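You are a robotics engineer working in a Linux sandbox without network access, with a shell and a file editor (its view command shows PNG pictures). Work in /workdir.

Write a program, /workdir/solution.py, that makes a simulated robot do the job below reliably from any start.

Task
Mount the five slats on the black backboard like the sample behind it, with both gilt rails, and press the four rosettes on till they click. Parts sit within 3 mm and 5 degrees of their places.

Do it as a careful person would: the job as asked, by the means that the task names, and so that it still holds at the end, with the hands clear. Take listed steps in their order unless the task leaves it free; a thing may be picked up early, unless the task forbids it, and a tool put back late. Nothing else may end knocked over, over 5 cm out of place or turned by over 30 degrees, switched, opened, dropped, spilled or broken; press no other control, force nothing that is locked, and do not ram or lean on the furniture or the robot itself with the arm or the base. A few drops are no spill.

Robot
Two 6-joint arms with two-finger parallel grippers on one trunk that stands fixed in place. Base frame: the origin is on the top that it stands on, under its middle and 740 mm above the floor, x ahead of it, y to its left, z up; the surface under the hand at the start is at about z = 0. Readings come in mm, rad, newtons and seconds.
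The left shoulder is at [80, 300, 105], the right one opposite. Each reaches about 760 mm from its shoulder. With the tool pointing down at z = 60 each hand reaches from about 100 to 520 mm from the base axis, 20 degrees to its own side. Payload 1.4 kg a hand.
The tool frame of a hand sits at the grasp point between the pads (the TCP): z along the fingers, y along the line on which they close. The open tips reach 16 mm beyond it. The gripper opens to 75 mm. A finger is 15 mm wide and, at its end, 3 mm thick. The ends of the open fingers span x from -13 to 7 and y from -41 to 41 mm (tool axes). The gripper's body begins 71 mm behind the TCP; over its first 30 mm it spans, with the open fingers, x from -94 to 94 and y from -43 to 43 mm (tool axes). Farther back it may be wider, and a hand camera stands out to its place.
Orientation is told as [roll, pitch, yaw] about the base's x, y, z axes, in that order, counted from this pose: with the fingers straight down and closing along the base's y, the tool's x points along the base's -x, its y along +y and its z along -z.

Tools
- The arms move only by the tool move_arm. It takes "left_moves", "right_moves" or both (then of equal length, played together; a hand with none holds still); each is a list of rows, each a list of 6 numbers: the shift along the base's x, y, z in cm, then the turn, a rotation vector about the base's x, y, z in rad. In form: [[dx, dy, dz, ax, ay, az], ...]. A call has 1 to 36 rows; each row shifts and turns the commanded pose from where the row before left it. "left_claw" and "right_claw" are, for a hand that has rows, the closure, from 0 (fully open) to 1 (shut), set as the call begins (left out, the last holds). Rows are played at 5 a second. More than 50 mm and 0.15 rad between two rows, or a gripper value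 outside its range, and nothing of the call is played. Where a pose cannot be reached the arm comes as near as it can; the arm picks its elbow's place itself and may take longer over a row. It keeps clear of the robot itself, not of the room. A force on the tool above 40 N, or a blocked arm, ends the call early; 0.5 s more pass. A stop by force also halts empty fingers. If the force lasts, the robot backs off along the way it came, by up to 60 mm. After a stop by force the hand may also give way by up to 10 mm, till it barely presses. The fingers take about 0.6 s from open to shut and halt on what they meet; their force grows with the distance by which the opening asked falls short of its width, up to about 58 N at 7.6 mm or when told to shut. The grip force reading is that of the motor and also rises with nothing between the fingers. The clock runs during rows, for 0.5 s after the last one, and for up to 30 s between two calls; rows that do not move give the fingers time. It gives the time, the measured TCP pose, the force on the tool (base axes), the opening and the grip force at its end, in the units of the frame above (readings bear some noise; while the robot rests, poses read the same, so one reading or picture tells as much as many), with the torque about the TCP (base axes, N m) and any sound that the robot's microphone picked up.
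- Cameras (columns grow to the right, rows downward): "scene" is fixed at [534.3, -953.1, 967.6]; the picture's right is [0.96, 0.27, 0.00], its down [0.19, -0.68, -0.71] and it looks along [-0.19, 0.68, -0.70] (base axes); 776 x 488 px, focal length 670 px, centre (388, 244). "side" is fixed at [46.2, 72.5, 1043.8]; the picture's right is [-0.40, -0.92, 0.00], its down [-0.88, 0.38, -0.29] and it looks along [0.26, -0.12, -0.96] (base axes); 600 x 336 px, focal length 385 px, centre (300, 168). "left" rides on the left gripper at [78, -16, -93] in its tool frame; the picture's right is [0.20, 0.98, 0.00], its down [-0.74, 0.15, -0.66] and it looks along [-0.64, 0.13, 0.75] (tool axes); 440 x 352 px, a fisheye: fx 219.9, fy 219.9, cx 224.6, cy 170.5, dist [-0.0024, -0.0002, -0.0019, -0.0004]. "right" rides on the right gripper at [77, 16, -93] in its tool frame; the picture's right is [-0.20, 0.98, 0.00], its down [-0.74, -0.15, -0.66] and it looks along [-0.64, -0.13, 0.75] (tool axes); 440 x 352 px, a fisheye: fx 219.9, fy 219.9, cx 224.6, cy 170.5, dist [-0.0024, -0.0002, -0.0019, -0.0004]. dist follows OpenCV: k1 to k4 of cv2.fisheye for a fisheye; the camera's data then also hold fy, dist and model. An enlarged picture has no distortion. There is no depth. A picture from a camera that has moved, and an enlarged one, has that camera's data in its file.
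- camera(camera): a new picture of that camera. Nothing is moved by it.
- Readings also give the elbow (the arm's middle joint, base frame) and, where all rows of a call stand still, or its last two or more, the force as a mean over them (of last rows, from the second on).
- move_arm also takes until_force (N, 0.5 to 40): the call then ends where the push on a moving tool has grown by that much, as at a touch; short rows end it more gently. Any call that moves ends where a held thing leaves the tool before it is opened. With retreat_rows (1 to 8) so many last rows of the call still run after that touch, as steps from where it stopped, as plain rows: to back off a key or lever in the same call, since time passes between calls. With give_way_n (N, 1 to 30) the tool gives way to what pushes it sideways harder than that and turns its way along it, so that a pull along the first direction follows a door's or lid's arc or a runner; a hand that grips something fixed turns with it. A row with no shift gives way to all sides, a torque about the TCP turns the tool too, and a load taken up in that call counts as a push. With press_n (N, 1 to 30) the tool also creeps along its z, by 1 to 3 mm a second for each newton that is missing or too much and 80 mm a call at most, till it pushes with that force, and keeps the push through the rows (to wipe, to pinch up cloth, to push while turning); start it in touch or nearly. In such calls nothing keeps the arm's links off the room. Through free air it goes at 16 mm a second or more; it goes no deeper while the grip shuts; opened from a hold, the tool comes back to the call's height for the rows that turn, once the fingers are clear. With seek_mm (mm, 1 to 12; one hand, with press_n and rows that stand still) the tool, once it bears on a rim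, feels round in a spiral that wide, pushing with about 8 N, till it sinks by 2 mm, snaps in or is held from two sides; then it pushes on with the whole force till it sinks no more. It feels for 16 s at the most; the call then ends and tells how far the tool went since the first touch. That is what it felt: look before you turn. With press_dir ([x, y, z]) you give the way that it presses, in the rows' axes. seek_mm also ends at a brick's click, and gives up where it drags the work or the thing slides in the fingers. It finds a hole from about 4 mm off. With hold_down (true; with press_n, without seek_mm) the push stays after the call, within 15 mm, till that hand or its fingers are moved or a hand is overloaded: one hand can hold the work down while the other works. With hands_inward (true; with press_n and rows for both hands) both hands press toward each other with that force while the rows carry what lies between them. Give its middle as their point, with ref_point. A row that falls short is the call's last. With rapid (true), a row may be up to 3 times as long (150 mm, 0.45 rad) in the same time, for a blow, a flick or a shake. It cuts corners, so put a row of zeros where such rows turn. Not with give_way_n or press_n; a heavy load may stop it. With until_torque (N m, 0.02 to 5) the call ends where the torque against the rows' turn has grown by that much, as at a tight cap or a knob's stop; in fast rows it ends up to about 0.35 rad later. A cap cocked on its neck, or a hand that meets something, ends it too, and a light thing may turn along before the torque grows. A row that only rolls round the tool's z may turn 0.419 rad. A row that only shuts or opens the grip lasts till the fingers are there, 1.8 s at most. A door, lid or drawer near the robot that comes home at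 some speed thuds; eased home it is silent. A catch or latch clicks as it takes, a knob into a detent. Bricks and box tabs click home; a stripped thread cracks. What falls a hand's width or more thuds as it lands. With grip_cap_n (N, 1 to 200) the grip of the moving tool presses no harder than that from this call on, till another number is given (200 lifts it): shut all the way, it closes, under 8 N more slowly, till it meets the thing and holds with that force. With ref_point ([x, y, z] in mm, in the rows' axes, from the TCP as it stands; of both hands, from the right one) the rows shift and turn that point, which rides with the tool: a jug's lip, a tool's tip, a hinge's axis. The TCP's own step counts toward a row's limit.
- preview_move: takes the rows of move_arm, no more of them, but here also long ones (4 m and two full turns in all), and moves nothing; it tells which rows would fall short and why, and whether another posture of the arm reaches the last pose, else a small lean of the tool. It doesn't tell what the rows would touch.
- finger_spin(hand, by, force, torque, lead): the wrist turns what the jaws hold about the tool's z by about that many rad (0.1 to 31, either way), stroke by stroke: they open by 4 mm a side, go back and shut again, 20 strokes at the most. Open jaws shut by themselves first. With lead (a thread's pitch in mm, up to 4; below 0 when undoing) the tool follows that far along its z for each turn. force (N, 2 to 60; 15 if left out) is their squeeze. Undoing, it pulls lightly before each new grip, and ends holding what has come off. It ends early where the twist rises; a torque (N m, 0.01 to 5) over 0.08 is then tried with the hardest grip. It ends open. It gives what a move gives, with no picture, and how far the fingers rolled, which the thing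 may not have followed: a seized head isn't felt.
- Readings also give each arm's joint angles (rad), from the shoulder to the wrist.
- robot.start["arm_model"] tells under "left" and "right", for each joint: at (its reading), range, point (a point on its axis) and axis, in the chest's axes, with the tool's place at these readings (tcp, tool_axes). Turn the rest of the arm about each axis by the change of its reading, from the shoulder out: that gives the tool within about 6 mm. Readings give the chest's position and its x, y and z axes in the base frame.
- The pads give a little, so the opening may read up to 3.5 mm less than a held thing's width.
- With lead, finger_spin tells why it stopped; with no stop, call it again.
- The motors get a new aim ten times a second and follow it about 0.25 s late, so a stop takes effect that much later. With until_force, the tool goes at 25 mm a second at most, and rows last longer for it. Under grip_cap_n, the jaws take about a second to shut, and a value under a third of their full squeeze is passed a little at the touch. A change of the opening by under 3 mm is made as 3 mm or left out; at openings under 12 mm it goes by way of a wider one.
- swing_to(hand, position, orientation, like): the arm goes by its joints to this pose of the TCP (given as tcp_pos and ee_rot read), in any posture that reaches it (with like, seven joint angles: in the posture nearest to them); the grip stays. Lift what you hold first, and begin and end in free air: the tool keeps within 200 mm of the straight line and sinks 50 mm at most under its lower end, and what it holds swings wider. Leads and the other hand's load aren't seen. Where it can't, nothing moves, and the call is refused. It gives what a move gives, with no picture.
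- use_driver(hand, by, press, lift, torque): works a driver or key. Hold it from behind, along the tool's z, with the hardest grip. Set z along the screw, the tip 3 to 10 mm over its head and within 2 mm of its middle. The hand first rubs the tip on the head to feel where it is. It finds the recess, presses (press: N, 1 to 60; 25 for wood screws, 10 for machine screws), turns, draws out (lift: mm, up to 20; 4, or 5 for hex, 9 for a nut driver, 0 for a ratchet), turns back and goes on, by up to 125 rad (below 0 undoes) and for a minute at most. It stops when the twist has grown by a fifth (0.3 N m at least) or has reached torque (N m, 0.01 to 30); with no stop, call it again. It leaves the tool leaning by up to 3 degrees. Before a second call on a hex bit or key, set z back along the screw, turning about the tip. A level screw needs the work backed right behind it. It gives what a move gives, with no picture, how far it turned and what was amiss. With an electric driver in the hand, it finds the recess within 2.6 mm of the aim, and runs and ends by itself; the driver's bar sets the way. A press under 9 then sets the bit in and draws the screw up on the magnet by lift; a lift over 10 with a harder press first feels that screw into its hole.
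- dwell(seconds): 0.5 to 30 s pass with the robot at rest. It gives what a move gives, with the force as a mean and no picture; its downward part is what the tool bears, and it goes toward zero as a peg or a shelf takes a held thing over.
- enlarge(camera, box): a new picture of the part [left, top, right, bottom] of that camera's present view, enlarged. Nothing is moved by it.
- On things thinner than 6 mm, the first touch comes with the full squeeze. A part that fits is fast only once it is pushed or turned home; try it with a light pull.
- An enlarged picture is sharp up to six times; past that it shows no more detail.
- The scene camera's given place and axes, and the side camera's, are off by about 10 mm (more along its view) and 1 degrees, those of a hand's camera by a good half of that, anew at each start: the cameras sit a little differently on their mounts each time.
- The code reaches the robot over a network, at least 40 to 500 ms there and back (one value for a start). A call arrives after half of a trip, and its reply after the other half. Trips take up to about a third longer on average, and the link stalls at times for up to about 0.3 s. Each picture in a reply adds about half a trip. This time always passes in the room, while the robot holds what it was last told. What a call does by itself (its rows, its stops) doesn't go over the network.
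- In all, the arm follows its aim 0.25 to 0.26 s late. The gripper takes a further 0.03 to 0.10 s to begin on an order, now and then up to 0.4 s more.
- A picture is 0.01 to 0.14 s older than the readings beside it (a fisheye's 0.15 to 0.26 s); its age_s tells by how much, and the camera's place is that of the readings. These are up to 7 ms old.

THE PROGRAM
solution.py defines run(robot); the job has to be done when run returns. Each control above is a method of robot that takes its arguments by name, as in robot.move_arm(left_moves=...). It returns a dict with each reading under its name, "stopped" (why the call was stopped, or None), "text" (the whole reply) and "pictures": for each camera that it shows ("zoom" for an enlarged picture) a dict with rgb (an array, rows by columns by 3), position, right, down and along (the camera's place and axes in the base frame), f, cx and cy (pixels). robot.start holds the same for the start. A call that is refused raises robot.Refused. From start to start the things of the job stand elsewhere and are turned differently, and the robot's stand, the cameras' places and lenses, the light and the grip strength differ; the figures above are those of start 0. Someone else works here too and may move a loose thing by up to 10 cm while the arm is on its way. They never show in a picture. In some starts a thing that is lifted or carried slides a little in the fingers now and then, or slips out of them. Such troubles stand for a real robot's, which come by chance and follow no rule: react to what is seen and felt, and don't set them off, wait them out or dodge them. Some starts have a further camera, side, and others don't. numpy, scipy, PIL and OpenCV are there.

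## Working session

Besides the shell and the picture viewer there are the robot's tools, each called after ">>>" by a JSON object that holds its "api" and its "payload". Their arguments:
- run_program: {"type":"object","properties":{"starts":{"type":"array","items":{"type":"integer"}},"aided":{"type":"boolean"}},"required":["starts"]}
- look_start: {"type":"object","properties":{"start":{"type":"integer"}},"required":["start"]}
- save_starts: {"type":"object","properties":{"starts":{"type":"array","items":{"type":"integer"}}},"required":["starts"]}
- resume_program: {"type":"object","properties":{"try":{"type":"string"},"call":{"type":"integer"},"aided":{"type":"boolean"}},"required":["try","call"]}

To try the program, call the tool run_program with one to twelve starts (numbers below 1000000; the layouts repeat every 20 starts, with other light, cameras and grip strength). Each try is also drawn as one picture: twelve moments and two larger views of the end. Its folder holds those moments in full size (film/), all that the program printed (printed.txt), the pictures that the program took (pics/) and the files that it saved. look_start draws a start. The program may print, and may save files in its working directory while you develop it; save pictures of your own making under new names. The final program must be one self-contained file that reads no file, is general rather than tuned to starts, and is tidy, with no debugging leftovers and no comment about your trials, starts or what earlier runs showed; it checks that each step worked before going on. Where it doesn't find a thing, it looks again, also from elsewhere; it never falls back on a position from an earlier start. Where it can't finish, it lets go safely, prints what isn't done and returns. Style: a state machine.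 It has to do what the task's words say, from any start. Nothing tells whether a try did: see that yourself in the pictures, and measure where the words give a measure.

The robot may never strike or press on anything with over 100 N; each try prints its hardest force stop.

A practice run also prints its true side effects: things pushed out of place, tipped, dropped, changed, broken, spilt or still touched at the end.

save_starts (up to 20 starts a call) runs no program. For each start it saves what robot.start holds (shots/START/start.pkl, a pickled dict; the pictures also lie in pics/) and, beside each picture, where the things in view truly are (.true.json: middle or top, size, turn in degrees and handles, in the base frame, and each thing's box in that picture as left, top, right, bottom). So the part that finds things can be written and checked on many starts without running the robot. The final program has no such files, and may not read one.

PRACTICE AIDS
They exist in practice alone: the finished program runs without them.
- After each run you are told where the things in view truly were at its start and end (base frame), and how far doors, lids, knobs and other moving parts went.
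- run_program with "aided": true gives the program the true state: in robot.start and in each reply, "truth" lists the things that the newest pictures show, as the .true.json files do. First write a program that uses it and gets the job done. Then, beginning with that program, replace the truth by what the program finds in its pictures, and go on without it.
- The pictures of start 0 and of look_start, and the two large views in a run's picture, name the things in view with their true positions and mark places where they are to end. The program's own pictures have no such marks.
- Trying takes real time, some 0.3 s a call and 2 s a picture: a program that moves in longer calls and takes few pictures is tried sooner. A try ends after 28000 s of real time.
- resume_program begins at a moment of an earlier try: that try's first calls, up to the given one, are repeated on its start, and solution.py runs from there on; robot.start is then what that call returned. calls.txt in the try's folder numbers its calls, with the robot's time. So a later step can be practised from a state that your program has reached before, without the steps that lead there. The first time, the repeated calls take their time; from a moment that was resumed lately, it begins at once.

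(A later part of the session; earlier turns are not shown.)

```bash
cd /workdir; cat src/e_seeing.py
```

```text
# ----------------------------------------------------------------------------
# What is known of the scene, and looking at it
# ----------------------------------------------------------------------------

TABLE_DOUBT = 6.5


def on_table(frame):
    return flat_pose(*frame[:2, 3], 0.0, yaw_of(frame))


def levelled(frame):
    """A measured pose, put flat on the table if that is where it lies."""
    return on_table(frame) if abs(frame[2, 3]) < TABLE_DOUBT and tilt_of(frame) < 0.05 else frame


@dataclass
class Search:
    """How a part is looked for: the doubt along and about its axes, how far from the guess
    its edges may lie, and whether it is supposed to have tipped over."""

    doubt: tuple
    reach: float
    tipped: bool = False


@dataclass(eq=False)
class Part:
    """A part of the job: the seats it may take, where it was last seen, and the seat it is on."""

    shape: object
    seats: list
    pose: np.ndarray = None
    seat: np.ndarray = None
    clicked: bool = False
    tries: int = 0
    failed_grasps: Counter = field(default_factory=Counter)
    false_places: list = field(default_factory=list)


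class Scene:
    def __init__(self):
        self.parts = []
        self.sample = Sample.behind_board
        self.sample_parts = ([(Rail(), seat) for seat in Backboard.rail_seats()]
                             + [(Rosette(), seat) for seat in Backboard.rosette_seats()])

    def sample_solids(self):
        return ([(solid, self.sample) for solid in Sample.solids]
                + [(shape.solid, self.sample @ Sample.board @ seat) for shape, seat in self.sample_parts])

    def part_solids(self, without=()):
        return [(part.shape.solid, part.pose) for part in self.parts if part.pose is not None and part not in without]

    def mounted(self):
        return [part for part in self.parts if part.seat is not None]

    def free_seats(self, part):
        taken = [other.seat for other in self.mounted() if other is not part]
        return [seat for seat in part.seats if not any(np.allclose(seat, other) for other in taken)]


class View:
    """What a hand's camera sees from where its arm stands."""

    def __init__(self, arm, scene):
        self.arm, self.scene = arm, scene
        self.pictures = [arm.photograph()]
        self.tool = arm.tool
        opening = max(arm.opening, arm.held.shape.width - 1 if arm.held else 0)
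        self.hand = Gripper.fingers(opening) + [Gripper.body]

    @property
    def camera(self):
        return self.tool @ self.arm.eye

    def aim(self, goal):
        """The goal as the arm has to be told it, given where this view puts the tool."""
        return self.arm.tool @ inv(self.tool) @ goal

    def zoom(self, points, border=10):
        """Adds an enlarged picture of the given world points."""
        picture = self.pictures[0]
        pixels = picture.project(apply(inv(self.camera), points))
        low, high = pixels.min(axis=0) - border, pixels.max(axis=0) + border
        side = np.clip((high - low).max(), 76, 230)
        corner = np.clip((low + high - side) / 2, 0, picture.size - side)
        self.pictures.append(self.arm.enlarge(np.r_[corner, corner + side]))

    def unhidden(self, points, camera, solids, with_held=True):
        """Which world points neither the hand nor the given solids hide from the camera."""
        tool = camera @ inv(self.arm.eye)
        blockers = [(solid, tool, 1.5) for solid in self.hand]
        blockers += [(solid, raised(frame, -1.5), 1.0) for solid, frame in solids]
        if self.arm.held and with_held:
            blockers.append((self.arm.held.shape.solid, tool @ self.arm.grip, 2.0))
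        shown = np.ones(len(points), bool)
        for solid, frame, margin in blockers:
            back = inv(frame)
            shown &= ~solid.hides(apply(back, camera[:3, 3]), apply(back, points), margin)
        return shown

    def shown(self, points, camera, part=None):
        solids = self.scene.part_solids(without=(part, self.arm.held)) + self.scene.sample_solids()
        return self.unhidden(points, camera, solids, part is not self.arm.held)

    def edges(self, shape, frame, camera, part=None):
        """The visible outline, in the world, of a shape that stands at the frame."""
        outline = shape.outline(apply(inv(frame), camera[:3, 3])).moved(frame)
        return outline.only(self.shown(outline.points, camera, part))

    def fit(self, edges_from, guess, spread, slack):
        """Fits a body's world pose; edges_from(camera) gives its outline when it stands at the guess."""
        fit = fit_outline(self.pictures, lambda seen: edges_from(guess @ inv(seen)).moved(inv(guess)),
                          inv(self.camera) @ guess, spread, slack)
        return Fit(self.camera @ fit.pose, fit.support, fit.count)

    def paint_at(self, part, points):
        """How well the colours at world points match the part's paint, from -1 to 1; 0 where they don't show."""
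        colours = np.zeros(points.shape)
        for picture in self.pictures:
            pixels = picture.project(apply(inv(self.camera), points))
            colours = np.where(picture.shows(pixels)[:, None], picture.colours(pixels[None])[0], colours)
        match = 2 * paint_share(colours[None], part.shape.patches[0].paint)[0] - 1
        telling = (colours.max(axis=1) > TOO_DARK) & ((colours[:, 1] < GLARE) | (match > 0))
        return match * telling * self.shown(points, self.camera, part)

    def has_paint(self, part, frame):
        """Whether the colours where the part would stand are its own."""
        patch = part.shape.patches[0]
        spots = grid(np.linspace(patch.start, patch.end, 24), np.linspace(-0.5, 0.5, 9) * patch.width, [10.0])
        match = self.paint_at(part, apply(frame, spots[patch.distance(spots) < -3]))
        return np.count_nonzero(match) > 8 and match[match != 0].mean() > -0.4

    def starts(self, part, guess):
        """Poses near the guess from which to fit: a round part turned, a long one shifted along to its paint."""
        if part.shape.pressed:
            return [guess @ flat_pose(0, 0, 0, turn) for turn in np.radians([0, 10, -10])]
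        patch, shifts = part.shape.patches[0], np.arange(-110, 111, 2)
        along = np.arange(patch.start + shifts[0], patch.end + shifts[-1], 2)
        match = self.paint_at(part, apply(guess, grid(along, range(-10, 11, 4), [part.shape.paint_height])))
        scores = np.convolve(match.reshape(len(along), -1).max(axis=1), np.ones(len(along) - len(shifts) + 1), "valid")
        shift = shifts[(scores - np.abs(shifts) / 50).argmax()]
        return [guess] + [guess @ pose([shift, 0, 0])] * int(abs(shift) > 3)

    def measure(self, part, guess, *searches):
        """The part's world pose, or None if it isn't there. The searches are tried in turn till one is clear."""
        best, bar, found_by = None, part.shape.least_support, None
        for search in searches:
            slack = [step for step in (14.0, 10.0, 7.0, 4.5, 3.0, 2.0, 1.2, 0.7) if step <= search.reach]
            guesses = part.shape.other_ways_up(guess) if search.tipped else [guess]
            for start in (start for each in guesses for start in self.starts(part, each)):
                fit = self.fit(lambda camera: self.edges(part.shape, start, camera, part), start, search.doubt, slack)
                # A later search has to do markedly better than an earlier one.
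                needed = bar + 0.08 * (found_by not in (None, search))
                clear = fit.support > needed and fit.count > 25 and fit.pose[2, 3] > -TABLE_DOUBT
                if clear and self.has_paint(part, fit.pose):
                    best, bar, found_by = fit.pose, fit.support, search
            if bar > 0.8:
                break
        return best

    def register(self, doubt=3.0, slack=(4.0, 2.5, 1.5, 0.8)):
        """Corrects the tool's pose by the backboard and what is mounted on it; gives the fit."""
        def landmarks(camera):
            return Outline.joined([self.edges(Backboard, np.eye(4), camera)]
                                  + [self.edges(part.shape, part.pose, camera, part)
                                     for part in self.scene.mounted() if part is not self.arm.held])

        fit = self.fit(landmarks, np.eye(4), doubt * np.array([1, 1, 1, 0.003, 0.003, 0.003]), slack)
        if fit.support > 0.5 and fit.count > 40:
            self.tool = inv(fit.pose) @ self.tool
            return True
        return False

    def stud_spots(self):
        """The pixels of small warm spots on a grey ground."""
        colours = self.pictures[0].smooth
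        spots = cv2.morphologyEx((colours @ WARM).astype(np.float32), cv2.MORPH_TOPHAT, np.ones((17, 17))) > 13
        warmth = (colours[..., 0] - colours[..., 2]) / (colours[..., 0] + colours[..., 2] + 10)
        grey = cv2.blur((np.abs(warmth) < 0.11).astype(np.float32), (21, 21))
        _, _, stats, middles = cv2.connectedComponentsWithStats(spots.astype(np.uint8))
        area = stats[:, cv2.CC_STAT_AREA]
        return middles[(area > 5) & (area < 500) & (grey[tuple(middles.astype(int).T[::-1])] > 0.4)]

    def find_backboard(self, reach):
        """Corrects the tool's pose by the pattern of pins, which is looked for within reach."""
        picture, camera, spots = self.pictures[0], self.camera, self.stud_spots()
        rays = picture.rays(spots) @ camera[:3, :3].T
        spots, rays = spots[rays[:, 2] < -0.3], rays[rays[:, 2] < -0.3]
        places = camera[:3, 3] + rays * (Backboard.studs[0, 2] - camera[2, 3]) / rays[:, 2:]

        def gaps(board):
            return picture.project(apply(inv(camera) @ board, Backboard.studs))[:, None] - spots

        def agreement(board, tolerance=3.5):
            return np.exp(-(norm(gaps(board), axis=2).min(axis=1) / tolerance) ** 2).sum()

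        def merit(board):
            """Pins that are there count for a placing of the board, pins that should show against it."""
            pins = apply(board, Backboard.studs[:len(Backboard.pins)])
            due = picture.shows(picture.project(apply(inv(camera), pins))) & self.unhidden(pins, camera, [])
            return 2 * agreement(board) - due.sum()

        def refined(board):
            twist, doubt = np.zeros(6), np.array([15, 15, 10, 0.06, 0.06, 0.1])
            for gate in (14, 9, 5):
                apart = norm(gaps(nudged(board, twist)), axis=2)
                near = np.flatnonzero(apart.min(axis=1) < gate)
                pairs = near, apart[near].argmin(axis=1)
                twist = least_squares(lambda x: np.r_[gaps(nudged(board, x))[pairs].ravel(), x / doubt],
                                      twist, loss="soft_l1", max_nfev=10).x
            return nudged(board, twist)

        guesses = [pose(place) @ flat_pose(0, 0, 0, yaw) @ pose(-pin) for place in places
                   for pin in Backboard.studs[:len(Backboard.pins)] for yaw in (-0.08, 0.0, 0.08)]
        guesses = [board for board in guesses if norm(board[:3, 3]) < reach]
        if not guesses:
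            return False
        guesses.sort(key=lambda board: -agreement(board, 10))
        board = max(map(refined, guesses[:12]), key=agreement)
        neighbours = [refined(board @ pose([0, step, 0])) for step in (54, -54) if reach > 54]
        board, *others = sorted([board] + neighbours, key=merit, reverse=True)
        if agreement(board) < 4.5 or (others and merit(board) < max(merit(others[0]) + 1.5, 5.0)):
            return False
        self.tool = inv(board) @ self.tool
        return self.register(doubt=10.0)

    def read_sample(self):
        """Finds the sample and gives its slats' colours from left to right, or None."""
        picture, colours = self.pictures[0], list(Slat.lengths)
        robes = np.array([apply(Sample.board @ seat, grid([-25, -15, 15, 25], [-13, 0, 13], [THICKNESS]))
                          for seat in Backboard.slat_seats()])

        def reading(stand):
            seen = picture.colours(picture.project(apply(inv(self.camera) @ stand, robes)))
            shares = np.array([paint_share(seen, colour).mean(axis=1) for colour in colours]).T
            columns, order = linear_sum_assignment(-shares)
            return shares[columns, order], [colours[index] for index in order]

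        stands = [pose(shift) @ Sample.behind_board for shift in grid(range(-60, 61, 10), range(-90, 91, 6), [0])]
        stand = max(stands, key=lambda each: reading(each)[0].sum() - norm(each - Sample.behind_board) / 200)
        shares, order = reading(stand)
        if shares.min() < 0.25:
            return None
        slats = [(Slat(colour), seat) for colour, seat in zip(order, Backboard.slat_seats())]

        def outline(camera):
            pieces = [(shape, stand @ Sample.board @ seat) for shape, seat in slats + self.scene.sample_parts]
            outlines = []
            for shape, frame in pieces[:7]:
                edges = shape.outline(apply(inv(frame), camera[:3, 3])).moved(frame)
                others = [(other.solid, place) for other, place in pieces if other is not shape]
                outlines.append(edges.only(self.unhidden(edges.points, camera, others)))
            return Outline.joined(outlines)

        fit = self.fit(outline, stand, [20, 20, 2, 0.005, 0.005, 0.05], (12.0, 8.0, 5.0, 3.0, 2.0))
        self.scene.sample = flat_pose(*fit.pose[:2, 3], 0, yaw_of(fit.pose))
        return order


class TableMap:
    """The table seen from above, pieced together from the sharpest views of each spot."""

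    step = 3.0

    def __init__(self, scene):
        xs, ys = np.arange(-270, 430, self.step), np.arange(-570, 571, self.step)
        self.scene = scene
        self.points = grid(xs, ys, [THICKNESS]).reshape(len(xs), len(ys), 3)
        self.colours = np.zeros(self.points.shape, np.float32)
        self.slopes = np.zeros(self.points.shape)
        self.sharpness = np.zeros(self.points.shape[:2])
        self.points[self.covered(Backboard.slab, np.eye(4), 0.0), 2] += Backboard.face
        for part in scene.mounted():
            self.points[self.covered(part.shape.solid, part.pose, 7.0), 2] = part.pose[2, 3] + 2 * THICKNESS

    def covered(self, solid, frame, margin):
        """The spots in which a flat body shows, given the slant at which each spot was seen."""
        near = norm(self.points - frame[:3, 3], axis=2) < np.abs(solid.corners).max() * 1.5 + 60
        levels = frame[2, 3] + np.array([0.0, 7.0, 14.0])[:, None, None]
        spots = self.points[near] + self.slopes[near] * (levels - self.points[near][:, 2:])
        spots = apply(inv(frame), spots.reshape(-1, 3)) * [1, 1, 0] + 4 * UP
        near[near] = (solid.distance(spots).reshape(3, -1) < margin).any(axis=0)
        return near

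    def add(self, view):
        picture, camera = view.pictures[0], view.camera
        seen = apply(inv(camera), self.points)
        pixels = picture.project(seen)
        sharpness = camera[2, 3] / norm(seen, axis=2) ** 3
        better = picture.shows(pixels) & (sharpness > np.maximum(self.sharpness, 2e-6))
        sample = [(solid, raised(frame, 3.0)) for solid, frame in self.scene.sample_solids()]
        better[better] = view.unhidden(self.points[better], camera, sample)
        self.colours[better] = picture.colours(pixels)[better]
        self.sharpness[better] = sharpness[better]
        sights = self.points[better] - camera[:3, 3]
        self.slopes[better] = sights * [1, 1, 0] / sights[:, 2:]

    def find(self, part):
        """Where the map looks most like the part, away from the other parts, and how alike (1 at best)."""
        shape, trust = part.shape, np.ones(self.sharpness.shape)
        for other in self.scene.parts:
            if other is not part and other.pose is not None:
                trust[self.covered(other.shape.solid, other.pose, 3.0)] = 0.0
        trust *= 0.7 ** np.maximum(sum(self.covered(shape.solid, place, 3.0) for place in part.false_places) - 1, 0)
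        shares = [paint_share(self.colours, patch.paint) * trust for patch in shape.patches]
        reach = int((np.abs(shape.solid.corners).max() + 14) / self.step)
        offsets = grid(*[np.arange(-reach, reach + 1) * self.step] * 2, [0]).reshape(2 * reach + 1, -1, 3)
        found, best = None, 0.25
        for yaw in shape.yaws:
            score = 0.0
            for patch, share in zip(shape.patches, shares):
                distance = patch.distance(offsets @ rotation(yaw * UP))
                inside, around = distance < -1.5, (distance > 4) & (distance < 12)
                stencil = patch.weight * (inside / inside.sum() - 1.3 * around / around.sum())
                score = score + cv2.filter2D(share, -1, stencil.astype(np.float32), borderType=cv2.BORDER_CONSTANT)
            spot = np.unravel_index(score.argmax(), score.shape)
            if score[spot] > best:
                place = self.points[spot] + self.slopes[spot] * (shape.paint_height - THICKNESS)
                found, best = flat_pose(*place - THICKNESS * UP, yaw), score[spot]
        return found, best
```

```bash
cd /workdir; cat src/f_planning.py
```

```text
# ----------------------------------------------------------------------------
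# Planning: which arm takes a part how, and where it puts it
# ----------------------------------------------------------------------------

LIFT_HEIGHT = 48.0
TRAVEL_HEIGHT = 88.0
CLEAR_OF_SAMPLE = 105.0
TURNING_LINE = -15.0
FARTHEST_ACROSS = 270.0
FINGER_ROOM = 5.5


@dataclass
class Transfer:
    """One arm's carrying a part to a target, which lies on a seat or is a stop on the way."""

    arm: Arm
    grasp: Grasp
    source: np.ndarray
    target: np.ndarray
    seat: np.ndarray
    cost: float


def backed_off(tool, height):
    """A pose so much higher: straight up at first, then back along the fingers."""
    return nudged(raised(tool, min(height, 10.0)), [0, 0, max(height - 10.0, 0.0) / tool[2, 2], 0, 0, 0])


def way_out(tool, scene):
    """The poses that lead from a working pose up into free air, away from the sample."""
    rise = max(LIFT_HEIGHT - tool[2, 3], 0.0)
    lifted = backed_off(tool, rise)
    x, y, z = lifted[:3, 3]
    free = [min(x, scene.sample[0, 3] - CLEAR_OF_SAMPLE), y, max(z, TRAVEL_HEIGHT)]
    return [raised(tool, min(rise, 10.0)), lifted, pose(free, tool[:3, :3])]


class Planner:
    """Plans the next transfer of one part in the scene as it stands."""

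    def __init__(self, arms, scene, part):
        self.arms, self.scene, self.part = arms, scene, part
        self.solids = (Backboard.solids() + scene.sample_solids() + scene.part_solids(without=(part,))
                       + [solid for arm in arms for solid in arm.robot_solids()])
        self.backs = [inv(frame) for _, frame in self.solids]
        self.skins = [apply(frame, solid.skin()) for solid, frame in self.solids]
        self.tops = np.array([skin[:, 2].max() for skin in self.skins])
        opening = part.shape.width + 2 * FINGER_ROOM
        self.tips = Gripper.fingers(opening, 0, 3)
        self.hand = Gripper.fingers(opening, 2) + [Gripper.body, Gripper.wrist]
        self.known_costs = {}
        self.start = levelled(part.pose)

    def clearance(self, bodies, frame, floor):
        """How near the bodies at the frame come to the things that stand higher than the floor."""
        corners = apply(frame, np.vstack([body.corners for body in bodies]))
        low, high, back = corners.min(axis=0) - 15, corners.max(axis=0) + 15, inv(frame)
        nearest = 15.0 if floor else min(15.0, corners[:, 2].min())
        for index in np.flatnonzero(self.tops > max(floor, low[2])):
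            nearest = min(nearest, self.solids[index][0].distance(apply(self.backs[index], corners)).min())
            skin = self.skins[index]
            close = apply(back, skin[((skin > low) & (skin < high)).all(axis=1)])
            nearest = min([nearest] + [body.distance(close).min() for body in bodies if len(close)])
        return nearest

    def working_cost(self, arm, tool, floor):
        """How awkward it is for the arm to work at a tool pose; infinite if it can't."""
        key = (arm.hand, tool.round(2).tobytes())
        if key not in self.known_costs:
            self.known_costs[key] = np.inf
            angles, miss = arm.solve(tool, margin=0.08)
            above, lifted, free = way_out(tool, self.scene)
            reaches = miss < 1.0 and max(arm.solve(step)[1] for step in (lifted, free)) < 4.0
            if reaches and arm.side * tool[1, 3] > -FARTHEST_ACROSS:
                steps = [tool, above, lifted] + arm.between(lifted, free, 30.0)
                hand = self.hand + [arm.lens, Gripper.motor(angles[5])]
                tips_room = min(self.clearance(self.tips, step, floor + 4) for step in steps)
                hand_room = min(self.clearance(hand, step, 0) for step in steps)
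                if tips_room > -3.0 and hand_room > 2.0:
                    slack = np.minimum(angles - arm.linkage.limits[0], arm.linkage.limits[1] - angles)
                    squeeze = max(7.0 - tips_room, 7.0 - hand_room / 2, 0)
                    self.known_costs[key] = 25 * np.maximum(0.4 - slack, 0).sum() + squeeze ** 2 / 3
        return self.known_costs[key]

    def taking_cost(self, arm, grasp, source):
        """How awkward it is to take the part from a pose; the sample should not hide it from the camera."""
        tool = source @ grasp.pose
        eye, corners = (backed_off(tool, 30.0) @ arm.eye)[:3, 3], apply(source, self.part.shape.solid.corners)
        hidden = [solid.hides(apply(inv(frame), eye), apply(inv(frame), corners), -3.0)
                  for solid, frame in self.scene.sample_solids()]
        return grasp.cost + self.working_cost(arm, tool, source[2, 3]) + 20 * np.any(hidden, axis=0).mean()

    def clears(self, frame):
        """Whether the part, carried at the frame, keeps clear of the tall things."""
        return self.clearance([self.part.shape.solid], frame, TRAVEL_HEIGHT - 20) > 10

    def way_up(self, tool, grip):
        """The way out with the part in hand: one that lies under a shoulder is drawn out before it rises."""
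        above, lifted, free = way_out(tool, self.scene)
        shifts = (pose([ahead, 0, 0]) for ahead in range(0, 151, 30))
        shift = next((shift for shift in shifts if self.clears(shift @ free @ grip)), np.eye(4))
        return [above, lifted, shift @ lifted, shift @ free]

    def carrying_way(self, arm, grip, start, end):
        """The poses on the way between two tool poses, and whether the held part clears the tall things
        on it. Where the straight way won't do, the part is drawn back from the sample while it turns."""
        ends = [self.way_up(tool, grip)[-1] for tool in (start, end)]
        for way in ([], [pose([TURNING_LINE, *tool[1:3, 3]], tool[:3, :3]) for tool in ends]):
            corners = [ends[0], *way, ends[1]]
            steps = [step for leg in zip(corners, corners[1:]) for step in arm.between(*leg, 30.0)]
            if all(self.clears(step @ grip) for step in steps) and all(arm.solve(step)[1] < 4.0 for step in way):
                return way, True
        return way, False

    def best_transfer(self, source, targets, on_seat):
        """The least awkward transfer from a pose to one of the targets, or None."""
        shape, best, limit = self.part.shape, None, np.inf
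        grasps, turns = shape.handling(source)
        for grasp, arm in itertools.product(sorted(grasps, key=lambda each: each.cost), self.arms):
            if grasp.cost >= limit or (on_seat and not (grasp.mounts and shape.mounts_from(source))):
                continue
            taking = self.taking_cost(arm, grasp, source)
            taking += 5.0 * self.part.failed_grasps[grasp] * (source is self.start)
            for target, turn in itertools.product(targets, turns) if taking < limit else ():
                turned = target @ turn
                tool = turned @ grasp.pose
                yaw = tool_angles(tool)[0]
                facing = abs(wrapped(yaw - arm.heading(tool))) / 10
                # A red rosette can't be told from a red slat, so the camera should look past it outward.
                facing += 10 * max(-np.sin(yaw) * np.sign(target[1, 3]), 0) * (on_seat and shape.pressed)
                cost = taking + facing + self.working_cost(arm, tool, target[2, 3])
                if cost < limit and self.carrying_way(arm, inv(grasp.pose), source @ grasp.pose, tool)[1]:
                    best, limit = Transfer(arm, grasp, source, turned, target if on_seat else None, cost), cost
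        return best

    def stops(self):
        """Free places where the part can be laid down to be taken anew, by either arm."""
        body = [self.part.shape.solid]
        return [stop for stop in self.part.shape.stops if self.clearance(body, stop, stop[2, 3] + 4) > 3.0]

    def next_transfer(self):
        """The first transfer of the cheapest route to a seat, or None if there is no route."""
        seats = self.scene.free_seats(self.part)
        routes, best, limit = [(0.0, None, self.start)], None, np.inf
        for _ in range(3):
            for cost, first, place in routes:
                last = self.best_transfer(place, seats, on_seat=True)
                if last and cost + last.cost < limit:
                    best, limit = first or last, cost + last.cost
            onward = []
            for stop in self.stops():
                legs = [(cost + 6.0 + leg.cost, first or leg, stop) for cost, first, place in routes
                        if cost + 6.0 < limit and place is not stop and (leg := self.best_transfer(place, [stop], False))]
                onward += [min(legs, key=lambda route: route[0])] if legs else []
            routes = onward
        return best
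```

```bash
cd /workdir; cat src/g_job.py
```

```text
# ----------------------------------------------------------------------------
# The job, as a state machine
# ----------------------------------------------------------------------------

class State(Enum):
    SURVEY = auto()
    CHOOSE = auto()
    SEARCH = auto()
    APPROACH = auto()
    GRASP = auto()
    CARRY = auto()
    ALIGN = auto()
    LOWER = auto()
    PRESS = auto()
    RELEASE = auto()
    INSPECT = auto()
    FINISH = auto()
    DONE = auto()


# Tool poses for the left arm, mirrored for the right: x, y, z, yaw and lean (degrees).
# The first two are in the robot's base frame, since the world frame is not yet known then.
BOARD_SEARCH = [(250, 20, 110, 0, 5), (280, -30, 100, 0, 5), (280, 100, 110, 0, 5), (200, 60, 110, 0, 5)]
BESIDE_BOARD = (300, 300, 110, 0, 5)
CALIBRATION = [(0, 90, 110, 0, 5), (30, 30, 90, 30, 10), (0, 50, 100, -15, 28), (10, 20, 90, -50, 10),
               (0, 30, 105, -95, 12), (45, 60, 88, -118, 0), (55, 90, 90, -50, 0)]
SAMPLE_VIEWS = [(70, 50, 190, 0, 45), (20, 80, 200, -10, 45)]
TABLE_VIEWS = [(-95, 310, 105, 0, 0), (20, 290, 110, 0, 5), (130, 300, 110, 0, 5), (215, 300, 100, 0, 10)]
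BOARD_VIEWS = [(0, 70, 110, 0, 5), (120, 110, 100, -10, 5), (-110, 60, 110, -40, 5)]
PARKING = (0, 410, 105, 10, 5)

JUST_SEEN = Search((4, 4, 2, 0.006, 0.006, 0.05), 4.5)
LYING = Search((15, 15, 2, 0.006, 0.006, 0.2), 10.0)
TUMBLED = Search((15, 15, 10, 0.2, 0.1, 0.2), 14.0)
TIPPED = Search((15, 10, 15, 0.1, 0.1, 0.1), 10.0, tipped=True)
SLID = Search((12, 6, 8, 0.12, 0.2, 0.15), 14.0)

HOVER = 5.0
MOST_TRIES = 14
MOST_LOWERINGS = 6


def station(arm, x, y, z, yaw, lean):
    return tool_pose([x, arm.side * y, z], arm.side * np.radians(yaw), np.radians(lean))


def hole_misses(shape, frame, target):
    """How far the holes lie from their places at the most: sideways, and too high."""
    misses = apply(frame, shape.holes) - apply(target, shape.holes)
    return norm(misses[:, :2], axis=1).max(), misses[:, 2].max()


def likeliest_offset(failures, facing):
    """Where a part most likely goes onto its pins, given the offsets at which it came down on them.
    The camera is least sure of its place in the direction in which the hand faces."""
    offsets = grid(*[np.arange(-3, 3.1, 0.25)] * 2, [0])
    odds = np.exp(-norm(offsets @ rotation(facing * UP) / [1.3, 0.85, 1], axis=1) ** 2 / 2)
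    for failure in failures:
        odds *= 1.02 - np.exp(-(norm((offsets - failure)[:, :2], axis=1) / 1.4) ** 4)
    return offsets[odds.argmax()]


def without_spin(shape, frame, like):
    """A round part's pose without the turn that only tells where its ribs stand."""
    return frame @ flat_pose(0, 0, 0, yaw_of(inv(frame) @ like)) if shape.pressed else frame


class Job:
    def __init__(self, robot):
        self.robot = robot
        self.arms = [Arm(robot, "left"), Arm(robot, "right")]
        self.parked = set(self.arms)
        self.scene = Scene()
        self.unchecked = []
        self.part = None
        self.transfer = None
        self.landing = None
        self.failed_offsets = []

    @property
    def arm(self):
        return self.transfer.arm

    def run(self):
        state = State.SURVEY
        while state is not State.DONE:
            try:
                state = getattr(self, state.name.lower())()
            except self.robot.Refused as refusal:
                print(f"The robot refused a call: {refusal}")
                state = State.DONE if state is State.FINISH else State.FINISH

    # Moving and looking

    def travel(self, arm, goal, **options):
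        """Takes the tool through free air to the goal, with the other arm out of the way."""
        for other in self.arms:
            if other is not arm:
                self.park(other)
        self.parked.discard(arm)
        if not self.rise(arm) or (arm.held and arm.empty):
            return False
        way = []
        if arm.held:
            way, _ = Planner(self.arms, self.scene, arm.held).carrying_way(arm, arm.grip, arm.tool, goal)
        return arm.move(*way, *self.way_up(arm, goal)[::-1], goal, **options)

    def way_up(self, arm, tool):
        if arm.held:
            return Planner(self.arms, self.scene, arm.held).way_up(tool, arm.grip)
        return way_out(tool, self.scene)

    def rise(self, arm):
        """Takes the tool up into free air; gives whether it got there."""
        for _ in range(3):
            if arm.tool[2, 3] > TRAVEL_HEIGHT - 8 and arm.tool[0, 3] < self.scene.sample[0, 3] - CLEAR_OF_SAMPLE + 8:
                return True
            arm.move(*self.way_up(arm, arm.tool))
        return arm.tool[2, 3] > TRAVEL_HEIGHT - 20

    def park(self, arm):
        if arm not in self.parked and self.rise(arm) and arm.move(station(arm, *PARKING)):
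            self.parked.add(arm)

    def view_from(self, arm, place):
        self.travel(arm, station(arm, *place), opening=Gripper.full_opening)
        return View(arm, self.scene)

    def close_look(self, view, guess, *searches):
        """Measures the current part in a view, with enlarged pictures where they help."""
        for points in self.part.shape.details:
            view.zoom(apply(guess, points))
        return view.measure(self.part, guess, *searches)

    def note_place(self, part, found):
        """Notes where a part was measured, and whether that is home on a seat."""
        shape, seats = part.shape, self.scene.free_seats(part) if part.clicked or not part.shape.pressed else []
        part.pose, part.seat = without_spin(shape, found, part.pose), None
        for seat, turn in itertools.product(seats, shape.turns):
            aside, above = hole_misses(shape, found, seat @ turn)
            if aside < 5.0 and abs(above) < 4.0:
                part.pose, part.seat = flat_pose(*seat[:3, 3], yaw_of(found)), seat

    # Getting to know the arms and the scene

    def calibrate(self, arm):
        """Finds the backboard with the arm's camera and calibrates the arm on it."""
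        for place in BOARD_SEARCH:
            arm.move(station(arm, *place), settle=True, opening=Gripper.full_opening)
            arm.balance_white()
            view = View(arm, self.scene)
            if view.find_backboard(reach=500.0):
                break
        else:
            arm.move(station(arm, *BESIDE_BOARD))
            return False
        drift = view.tool @ inv(arm.tool)
        turn = flat_pose(0, 0, 0, yaw_of(drift))
        arm.base = pose((view.tool[:3, 3] - apply(turn, arm.tool[:3, 3])) * [1, 1, 0]) @ turn
        arm.calibrate(view.camera)
        for place in CALIBRATION:
            arm.move(station(arm, *place), settle=True)
            view = View(arm, self.scene)
            arm.pictures.append(view.pictures[0])
            if view.find_backboard(reach=30.0):
                arm.calibrate(view.camera)
        self.parked.discard(arm)
        return len(arm.sightings) >= 4

    def survey(self):
        table, order = TableMap(self.scene), None
        for arm in self.arms:
            arm.set_opening(Gripper.full_opening)
        for arm in self.arms:
            if not self.calibrate(arm):
                print(f"The {arm.hand} hand's camera could not find the backboard.")
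                return State.FINISH
            for place in SAMPLE_VIEWS:
                order = order or self.view_from(arm, place).read_sample()
            for place in TABLE_VIEWS[::-1]:
                table.add(self.view_from(arm, place))
            self.park(arm)
        if order is None:
            print("The sample could not be read.")
            return State.FINISH
        slats = [Part(Slat(colour), [seat]) for colour, seat in zip(order, Backboard.slat_seats())]
        # The outer slats come first: they may have to change hands on the bare board.
        self.scene.parts = (sorted(slats, key=lambda slat: -abs(slat.seats[0][1, 3]))
                            + [Part(Rail(), Backboard.rail_seats()) for _ in range(2)]
                            + [Part(Rosette(), Backboard.rosette_seats()) for _ in range(4)])
        for part in self.scene.parts:
            part.pose, _ = table.find(part)
        return State.CHOOSE

    # Fetching a part

    def choose(self):
        """Picks the next part, layer by layer, and plans its transfer."""
        waiting = [part for part in self.scene.parts if part.seat is None]
        layer = [part for part in waiting if type(part.shape) is type(waiting[0].shape)]
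        if self.unchecked and not any(type(part.shape) is type(self.unchecked[0].shape) for part in layer):
            return State.INSPECT
        hopeful = [part for part in layer if part.tries < MOST_TRIES]
        if not hopeful:
            return State.FINISH
        # A part that gives trouble waits till its fellows are out of the way.
        self.part = min(hopeful, key=lambda part: part.tries // 5)
        self.part.tries += 1
        self.transfer = self.part.pose is not None and Planner(self.arms, self.scene, self.part).next_transfer()
        return State.APPROACH if self.transfer else State.SEARCH

    def search(self):
        """Looks for the part anew, first near where it was last known to be."""
        part, table = self.part, TableMap(self.scene)
        near = np.zeros(3) if part.pose is None else part.pose[:3, 3]
        part.pose = None
        places = sorted(itertools.product(self.arms, TABLE_VIEWS + BOARD_VIEWS),
                        key=lambda each: norm(station(each[0], *each[1])[:3, 3] + [40, 0, 0] - near))
        at_hand = [View(arm, self.scene) for arm in self.arms if arm not in self.parked]
        for view in itertools.chain(at_hand, itertools.starmap(self.view_from, places)):
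            table.add(view)
            found, likeness = table.find(part)
            if likeness > 0.6:
                break
        part.pose = found
        return State.CHOOSE

    def approach(self):
        """Measures the part from just above it, and checks that the planned grasp still fits."""
        part, arm, grasp = self.part, self.arm, self.transfer.grasp
        above = backed_off(part.pose @ grasp.pose, 30.0)
        if not self.travel(arm, above, settle=True, opening=part.shape.width + 2 * FINGER_ROOM):
            part.failed_grasps[grasp] += 1
            return State.CHOOSE
        view = View(arm, self.scene)
        if Backboard.slab.distance(part.pose[None, :3, 3])[0] < 30.0:
            view.register()
        found = self.close_look(view, part.pose, LYING, TUMBLED, TIPPED)
        if found is None:
            part.false_places.append(part.pose)
            part.failed_grasps[grasp] += 1
            return State.SEARCH
        self.note_place(part, found)
        moved, _ = hole_misses(part.shape, part.pose, self.transfer.source)
        cost = Planner(self.arms, self.scene, part).taking_cost(arm, grasp, levelled(part.pose))
        return State.GRASP if part.seat is None and moved < 15.0 and cost < self.transfer.cost + 5.0 else State.CHOOSE

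    def grasp(self):
        part, arm, grasp = self.part, self.arm, self.transfer.grasp.pose
        goals = [raised(part.pose @ grasp, 10.0), part.pose @ grasp]
        for _ in range(3):
            if not arm.descend(*goals, stride=8.0):
                return self.grasp_failed()
            found = self.close_look(View(arm, self.scene), part.pose, JUST_SEEN, LYING)
            if found is None:
                return self.grasp_failed()
            part.pose = without_spin(part.shape, found, part.pose)
            goals = [part.pose @ grasp]
            if (np.abs(goals[0] - arm.tool)[:3, 3] < [1.8, 1.8, 2.5]).all():
                break
        arm.grip = inv(arm.tool) @ part.pose
        arm.grip[1, 3] -= apply(arm.grip, UP * part.shape.height / 2)[1]
        arm.set_opening(0.0)
        if not -6.5 < arm.opening - part.shape.width < 3.0:
            arm.set_opening(part.shape.width + 2 * FINGER_ROOM)
            return self.grasp_failed()
        arm.held, part.clicked, self.failed_offsets = part, False, []
        self.transfer.source = part.pose
        return State.CARRY

    def grasp_failed(self):
        self.arm.back_up()
        self.part.failed_grasps[self.transfer.grasp] += 1
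        return State.CHOOSE

    # Mounting it

    def look_at_held_part(self):
        """A view from the carrying hand, and whether the part could be measured in the fingers."""
        arm, view = self.arm, View(self.arm, self.scene)
        guess = view.tool @ arm.grip
        found = self.close_look(view, guess, Search(self.part.shape.doubt_in_fingers, 4.5), SLID)
        if found is not None:
            arm.grip = inv(view.tool) @ without_spin(self.part.shape, found, guess)
        view.register()
        return view, found is not None

    def part_lost(self):
        arm = self.arm
        self.part.pose, arm.held = arm.tool @ arm.grip, None
        return State.SEARCH

    def take_back(self):
        """Gives the transfer up: the part is laid down where it was taken from."""
        self.part.failed_grasps[self.transfer.grasp] += 1
        self.transfer = replace(self.transfer, target=self.transfer.source, seat=None)
        return State.CARRY

    def carry(self):
        arm, transfer = self.arm, self.transfer
        tool = transfer.target @ inv(arm.grip)
        above = backed_off(tool, 30.0) if transfer.seat is None else raised(tool, TRAVEL_HEIGHT - tool[2, 3])
        arrived = any(not arm.empty and self.travel(arm, above, settle=True) for _ in range(2))
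        if arm.empty:
            return self.part_lost()
        if arrived:
            return State.ALIGN
        return State.FINISH if transfer.target is transfer.source else self.take_back()

    def align(self):
        """Steers the part, as it sits in the fingers, to just above its target."""
        arm, shape, transfer = self.arm, self.part.shape, self.transfer
        target = pose(likeliest_offset(self.failed_offsets, tool_angles(arm.tool)[0])) @ transfer.target
        hover = raised(target, HOVER + (shape.plunge if transfer.seat is not None else 6.0))
        for tolerance in (0.8, 0.8, 1.0, 1.3, 1.6, 2.0):
            view, seen = self.look_at_held_part()
            if not seen and transfer.seat is not None:
                return self.take_back()
            self.landing = view.aim(target @ inv(arm.grip))
            aside, above = hole_misses(shape, view.tool @ arm.grip, hover)
            if aside < tolerance * (1 if transfer.seat is not None else 3) and abs(above) < 3.0:
                break
            arm.move(view.aim(hover @ inv(arm.grip)), stride=15.0, settle=True)
            if arm.empty:
                return self.part_lost()
        return State.LOWER

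    def lower(self):
        """Lowers the part, and checks that it has gone onto its pins."""
        arm, shape, transfer = self.arm, self.part.shape, self.transfer
        arm.clicked = False
        if transfer.seat is not None and shape.pressed:
            arm.feel_in(12)
            down = arm.clicked
        else:
            down = arm.descend(raised(self.landing, -1.0), stride=3.0) and transfer.seat is None
        if arm.empty:
            arm.back_up()
            return self.part_lost()
        if down or transfer.target is transfer.source:
            return State.RELEASE
        if transfer.seat is None:
            arm.back_up()
            return self.take_back()
        view, _ = self.look_at_held_part()
        found = view.tool @ arm.grip
        aside, above = hole_misses(shape, found, transfer.target)
        if aside < 4.0 and above < 0.6 * shape.plunge:
            return State.PRESS if shape.pressed else State.RELEASE
        arm.back_up()
        self.failed_offsets.append((found - transfer.target)[:3, 3])
        return State.CARRY if len(self.failed_offsets) < MOST_LOWERINGS else self.take_back()

    def press(self):
        self.arm.press_home()
        return State.RELEASE

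    def let_go(self):
        arm = self.arm
        arm.set_opening(self.part.shape.width + 8.0)
        arm.held = None
        arm.move(backed_off(arm.tool, 28.0), stride=8.0)

    def release(self):
        """Lets the part go, and checks from above how it has come to rest."""
        part = self.part
        self.let_go()
        target, part.clicked = self.transfer.target, self.arm.clicked
        part.pose = target if target is self.transfer.source or tilt_of(target) < 0.1 else on_table(target)
        view = View(self.arm, self.scene)
        view.register()
        found = self.close_look(view, part.pose, JUST_SEEN, LYING, TUMBLED)
        if found is None:
            return State.SEARCH
        self.note_place(part, found)
        if part.seat is not None:
            self.unchecked.append(part)
        return State.CHOOSE

    # Ending

    def inspect(self):
        """Checks a finished layer once more; a part that has left its seat is fetched anew."""
        for arm, place in itertools.product(self.arms, BOARD_VIEWS[:2]):
            if self.unchecked:
                view = self.view_from(arm, place)
                view.register()
                self.unchecked = [part for part in self.unchecked if not self.still_home(view, part)]
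        for part in self.unchecked:
            part.seat = None
        self.unchecked = []
        return State.CHOOSE

    def still_home(self, view, part):
        found = view.measure(part, part.pose, JUST_SEEN)
        return found is not None and np.abs(hole_misses(part.shape, found, part.pose)).max() < 3.0

    def finish(self):
        if self.transfer and self.arm.held:
            arm, source = self.arm, self.transfer.source
            self.travel(arm, raised(source @ inv(arm.grip), 30.0))
            arm.descend(raised(arm.tool, (source - arm.tool @ arm.grip)[2, 3]), stride=3.0)
            self.let_go()
        for arm in self.arms:
            self.park(arm)
        if not self.scene.parts:
            print("Not done: nothing is mounted.")
        for part in self.scene.parts:
            if part.seat is None:
                print(f"Not done: a {part.shape.name} is not mounted.")
        return State.DONE


def run(robot):
    Job(robot).run()
```

```bash
cd /workdir; cat dev/bench.py; echo ------; cat tmp/b1.py; echo ------; cat tmp/b2.py; echo -----; cat dev/drop.py; echo -----; cat dev/hooks.py; echo ----; cat tmp/case.py
```

```text
exec(open('/workdir/dev/off.py').read())
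def shape_of(n): return Slat(n.split()[0]) if 'slat' in n else Rail() if 'rail' in n else Rosette()
_shapes={}
def cases(pattern='*',pred=lambda o:True):
    for f in sorted(glob.glob(f'/workdir/tmp/bench/{pattern}.pkl')):
        for o in pickle.load(open(f,'rb')):
            o['name']=o['parts'][o['part']][0]
            if not pred(o): continue
            sc=_shapes.setdefault('scene',None) or Scene();_shapes['scene']=sc;sc.sample=o['sample']
            for n,*_ in o['parts']:
                if n not in _shapes: _shapes[n]=shape_of(n)
            sc.parts=[Part(_shapes[n],*rest) for n,*rest in o['parts']]
            pics=[Picture(*p) for p in o['pics']]
            arm=types.SimpleNamespace(photograph=lambda:pics[0],tool=o['tool'],eye=o['eye'],opening=o['opening'],held=None if o['held'] is None else sc.parts[o['held']],grip=o['grip'])
            o['searches']=[s if isinstance(s,Search) else Search(*s) for s in o['searches']]+[TIPPED]*(o['state']=='approach' and not isinstance(o['searches'][0],Search))
            v=View(arm,sc);v.pictures=pics
            yield o,v,sc.parts[o['part']]
def show(v,shape,frame,sc=1.0):
    pts=apply(inv(v.camera),v.edges(shape,frame,v.camera,v.arm.held).points) if frame is not None else np.zeros((0,3))
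    return np.hstack([draw(p,pts,2 if p.fisheye is not None else 1.6,1.0)[:704] for p in v.pictures])[...,::-1]
def edges_pic(v,part,frame,mm=0.7):
    o=v.edges(part.shape,frame,v.camera,part).moved(inv(v.camera));ims=[]
    for p in v.pictures:
        sc=2 if p.fisheye is not None else 1.6
        im=cv2.resize(np.clip(p.rgb,0,255).astype('u1'),None,fx=sc,fy=sc,interpolation=cv2.INTER_CUBIC)
        reach=float(np.clip(mm*p.focal[0]/np.median(norm(o.points,axis=1)),2,30))
        n,e,found,inv_=find_edges(p,o,reach);px=p.project(o.points);hit=found&(norm(e-px,axis=1)<max(1,.4*reach))
        for u,h,s in zip(px,hit,inv_):
            if np.abs(u).max()<3000 and s: cv2.circle(im,tuple(np.round((u+.5)*sc-.5).astype(int)),2,(0,255,0) if h else (255,0,255),-1)
        ims.append(im[:704])
    return np.hstack(ims)[...,::-1]
------
import sys
exec(open('/workdir/dev/bench.py').read())
if len(sys.argv)>2: exec(open(sys.argv[2]).read())
_fo=fit_outline;sup=[]
def fit_outline(*a,**k):
    f=_fo(*a,**k);sup.append(int(100*f.support));return f
np.set_printoptions(precision=1);by={}
for o,v,part in cases(sys.argv[1],lambda o:'rail' in o['name']):
    del sup[:];g=o['guess'];st=o['state']
    f=v.measure(part,g,*o['searches']);d=None if f is None else P(inv(g)@f)
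    by.setdefault(st,[]).append(max(sup))
    if f is None or np.abs(d[:3]).max()>(6 if st=='approach' else 3) or max(sup)<72 : print(o['run'],o['i'],st,P(g)[:3],d,sup)
for k,x in by.items(): print(k,len(x),np.percentile(x,[0,10,50]))
------
import sys
exec(open('/workdir/dev/bench.py').read())
ims=[]
for a in sys.argv[1:]:
    run,i=a.split(':')
    for o,v,part in cases(run,lambda o:o['i']==int(i)):
        f=v.measure(part,o['guess'],o['searches'][0]) if 'U' else None
        if f is None or norm((f-o['guess'])[:3,3])>10: f=o['guess']
        ims.append(edges_pic(v,part,f));break
w=max(i.shape[1] for i in ims)
cv2.imwrite('tmp/o.png',cv2.resize(np.vstack([np.pad(i,((0,0),(0,w-i.shape[1]),(0,0))) for i in ims]),None,fx=.55,fy=.55,interpolation=cv2.INTER_AREA))
-----
_travel = Job.travel; _dropped = set()
def _drop_travel(self, arm, goal, **o):
    part = arm.held
    if part and part not in _dropped and _DROP(part):
        _dropped.add(part)
        for other in self.arms:
            if other is not arm: self.park(other)
        self.rise(arm); share = _SHARE(part)
        if share:
            way, _ = Planner(self.arms, self.scene, part).carrying_way(arm, arm.grip, arm.tool, goal)
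            c = [arm.tool, *way, way_out(goal, self.scene)[-1]]
            steps = [s for leg in zip(c, c[1:]) for s in arm.between(*leg, 30.0)]
            arm.play(arm.rows_to(steps[:int(share * len(steps)) + 1], 45.0))
        _say('DROP', _p(arm.tool @ arm.grip))
        arm.set_opening(part.shape.width + 20); arm.set_opening(0.0)
        return False
    return _travel(self, arm, goal, **o)
Job.travel = _drop_travel
-----


# ---- development hooks (not part of the final program) ----
import sys as _sys, pickle as _pk, os as _os, time as _time, traceback as _tb
np.set_printoptions(precision=2, suppress=True, linewidth=220)
_F = open('trace.txt', 'w'); _os.makedirs('ov', exist_ok=True)
class _Log:
    def __init__(s, robot):
        s.r = robot; s.start = robot.start; s.items = [('start', {}, robot.start)]; s.Refused = robot.Refused; s.t = 0
    def __getattr__(s, n):
        def f(**k):
            r = getattr(s.r, n)(**k); s.items.append((n, k, r)); s.t = r.get('time_s', s.t)
            if n == 'move_arm':
                odd = [l for l in r['text'].split('\n') if not any(l.startswith(p) for p in ('time_s', 'left_', 'right_', 'chest', 'head pan', 'left joints allow', 'right joints allow'))]
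                h = 'left' if 'left_moves' in k else 'right'
                _say('   mv', h[0], len(k[h + '_moves']), {a: b for a, b in k.items() if 'moves' not in a}, r[h + '_tcp_pos'], 'w', r[h + '_width'], 'F', r.get(h + '_mean force'), r['stopped'] or '', ' | '.join(odd))
            return r
        return f
_R = [None]
def _say(*a):
    print(f'[{len(_R[0].items) - 1} {_R[0].t:.0f}s]', *a, file=_F); _F.flush()
def _p(M): return None if M is None else np.r_[M[:3, 3], np.degrees(Rotation.from_matrix(M[:3, :3]).as_euler('xyz'))]
def _draw(p, o):
    sc = 2 if p.fisheye is not None else 1.6
    im = cv2.resize(np.clip(p.rgb * 1.2, 0, 255).astype('u1'), None, fx=sc, fy=sc, interpolation=cv2.INTER_CUBIC)
    for u in p.project(o.points):
        if np.abs(u).max() < 3000: cv2.circle(im, tuple(np.round(((u + .5) * sc - .5) * 8).astype(int)), 7, (0, 255, 255), -1, cv2.LINE_AA, 3)
    return im
_fo = fit_outline; _n = [0]; _sup = []
def fit_outline(pictures, outline_for, *a, **k):
    f = _fo(pictures, outline_for, *a, **k); o = outline_for(f.pose).moved(f.pose); _n[0] += 1
    if len(o.points): cv2.imwrite(f'ov/{len(_R[0].items) - 1:03d}_{_n[0]:03d}.jpg', np.hstack([_draw(p, o)[:704] for p in pictures])[..., ::-1])
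    _sup.append(int(100 * f.support)); _say('      fit', _n[0], round(f.support, 2), f.count); return f
def _wrap(cls, name, after):
    g = getattr(cls, name)
    def f(self, *a, **k):
        pre = getattr(self, 'tool', None) if cls is View else None
        n = len(_sup); r = g(self, *a, **k); self._k = len(_sup) - n; after(self, r, pre, *a); return r
    setattr(cls, name, f)
_wrap(View, 'measure', lambda s, r, pre, part, guess, *a: _say('    measure', part.shape.name, _p(r), 'd', None if r is None else _p(inv(guess) @ r), 'sup', _sup[len(_sup) - s._k:]))
_wrap(View, 'register', lambda s, r, pre, *a: _say('    register', r, _sup[-1], s.tool[:3, 3] - pre[:3, 3], np.degrees(rotation_vector(s.tool @ inv(pre)))))
_wrap(View, 'find_backboard', lambda s, r, pre, *a: _say('    board', r, s.tool[:3, 3] - pre[:3, 3], np.degrees(rotation_vector(s.tool @ inv(pre)))))
_wrap(View, 'read_sample', lambda s, r, pre: _say('    sample', r, _p(s.scene.sample)))
_wrap(Arm, 'calibrate', lambda s, r, pre, *a: _say('    calib', np.std([twist_between(s.tool_at(q, s.errors) @ s.eye, c) * [1, 1, 1, 57, 57, 57] for q, c in s.sightings], axis=0), 'eye', s.eye[:3, 3] - s.told_eye[:3, 3], 'mount', s.errors[3, :3], 'base', _p(nudged(s.base, s.errors[2]))))
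_wrap(TableMap, 'find', lambda s, r, pre, part: (_say('    find', part.shape.name, _p(r[0]), f'likeness={100*r[1]:.0f}'), cv2.imwrite(f'ov/{len(_R[0].items) - 1:03d}_map.png', s.colours[::-1, ::-1, ::-1].astype('u1'))))
_wrap(Job, 'note_place', lambda s, r, pre, part, f: _say('    note', part.shape.name, 'SEATED' if part.seat is not None else 'loose'))
_wrap(Planner, 'next_transfer', lambda s, r, pre: _say('    plan', s.part.shape.name, r and (r.arm.hand, 'pick', (s.part.pose @ r.grasp.pose)[:3, 3], np.degrees(tool_angles(s.part.pose @ r.grasp.pose)), 'to', _p(r.target), np.degrees(tool_angles(r.target @ r.grasp.pose)), r.seat is not None, round(float(r.cost), 1))))
_hm = hole_misses
def hole_misses(*a):
    r = _hm(*a)
    if _sys._getframe(1).f_code.co_name in ('align', 'lower', 'still_home'): _say('    misses', (apply(a[1], a[0].holes) - apply(a[2], a[0].holes)).ravel())
    return r
for _s in State:
    if _s is not State.DONE:
        def _mk(name, g):
            def f(self):
                t = _time.process_time(); _say(name.upper(), self.part.shape.name if self.part else '')
                keep = [(a, a.robot) for a in self.arms]
                if name in _SAVE:
                    for a, _ in keep: a.robot = None
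                    _pk.dump(_dump(self), open(f'job_{len(_R[0].items) - 1:03d}_{name}.pkl', 'wb'))
                    for a, r in keep: a.robot = r
                r = g(self)
                if _STOP(self, name, r): return State.DONE
                return r
            return f
        setattr(Job, _s.name.lower(), _mk(_s.name.lower(), getattr(Job, _s.name.lower())))
def _dump(job):
    return dict(arms=[{k: v for k, v in vars(a).items() if k in ('base', 'errors', 'eye', 'told_eye', 'sightings', 'gains')} for a in job.arms], sample=job.scene.sample,
                parts=[(p.shape.name, p.seats, p.pose, p.seat) for p in job.scene.parts], start={k: v for k, v in _START[0].items() if k != 'pictures'})
_SAVE = ('choose',); _START = [None]
def _STOP(job, name, nxt): return False
def run(robot):
    R = _R[0] = _Log(robot); _START[0] = robot.start
    try:
        if _RESUME:
            d = _pk.load(open(_RESUME, 'rb')); _START[0] = d['start']
            pics = _pk.load(open(_os.path.dirname(_RESUME) + '/start.pkl', 'rb'))
            R.start = pics; job = Job(R); job.parked = set()
            for a, v in zip(job.arms, d['arms']): vars(a).update(v); a.set_opening(a.opening); a.reading = R.items[-1][2]
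            job.scene.sample = d['sample']
            job.scene.parts = [Part(Slat(n.split()[0]) if 'slat' in n else Rail() if 'rail' in n else Rosette(), *rest) for n, *rest in d['parts']]
            for p in job.scene.parts: p.clicked = p.shape.pressed and p.seat is not None
            _pk.dump(pics, open('start.pkl', 'wb'))
            state = State.CHOOSE
            while state is not State.DONE: state = getattr(job, state.name.lower())()
        else:
            _pk.dump(dict(robot.start), open('start.pkl', 'wb')); Job(R).run()
    except Exception:
        _say(_tb.format_exc()); print(_tb.format_exc())
    finally:
        _pk.dump(R.items, open('log.pkl', 'wb'))
_RESUME = None
----
import sys
args=sys.argv[1:];sys.argv=sys.argv[:1]
exec(open('tmp/plan.py').read())
cases=[(16,5,223,114,87),(9,5,222,105,92),(15,6,216,-95,91),(19,6,228,-68,89),(17,2,-90,-301,13),(2,4,-136,350,3),(13,0,-183,-307,8)]
if args:
    Slat.grasps=[Grasp.at([x, 0, 7.5], yaw, lean, cost=abs(x - 12) / 10) for x, yaw, lean in grid([12, -10, 30, 45, 60, 80, 95], [0, 180], [0, 10, 20, -10, -20,-30])]
    Rail.grasps=[Grasp.at([-end * x, 0, 8.0], 90 - 90 * end, lean, cost=abs(x - 80) / 10 + 10 * (x < 60)) for x, end, lean in grid([80, 68, 95, 40, 0,120,140], [1, -1], [0, 10, 20,30,-10,-20])]
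for s,k,x,y,yaw in cases:
    job,b,names=make(s);parts=job.scene.parts
    for p in parts[:k]: p.seat=job.scene.free_seats(p)[0];p.pose=p.seat
    p=parts[k];p.pose=flat_pose(x,y,0,np.radians(yaw));pl=Planner(job.arms,job.scene,p)
    t=pl.next_transfer();print(s,k,p.shape.name,t and (t.arm.hand,t.grasp.pose[:3,3].round(),np.degrees(tool_angles(t.grasp.pose)).round(),t.target[:2,3],t.cost))
    if t is None:
        arm=job.arms[int(y<0)]
        for g in p.shape.grasps:
            tool=pl.start@g.pose
            angles,miss=arm.solve(tool,margin=0.08)
            if miss>1: continue
            above,lifted,free=way_out(tool,job.scene)
            steps=[tool,above,lifted]+arm.between(lifted,free,30.)
            hand=pl.hand+[arm.lens,Gripper.motor(angles[5])]
            tips=min(pl.clearance(pl.tips,s,4) for s in steps);hr=min(pl.clearance(hand,s,0) for s in steps)
            if hr>-6: print('  ',g.pose[:3,3].round(),np.degrees(tool_angles(tool)).round(),'tips %.1f'%tips,'hand %.1f'%hr,[round(arm.solve(s)[1],1) for s in (lifted,free)],pl.taking_cost(arm,g,pl.start), 'held', pl.clearance([p.shape.solid],pl.way_up(tool,inv(g.pose))[-1]@inv(g.pose),TRAVEL_HEIGHT-20))
```

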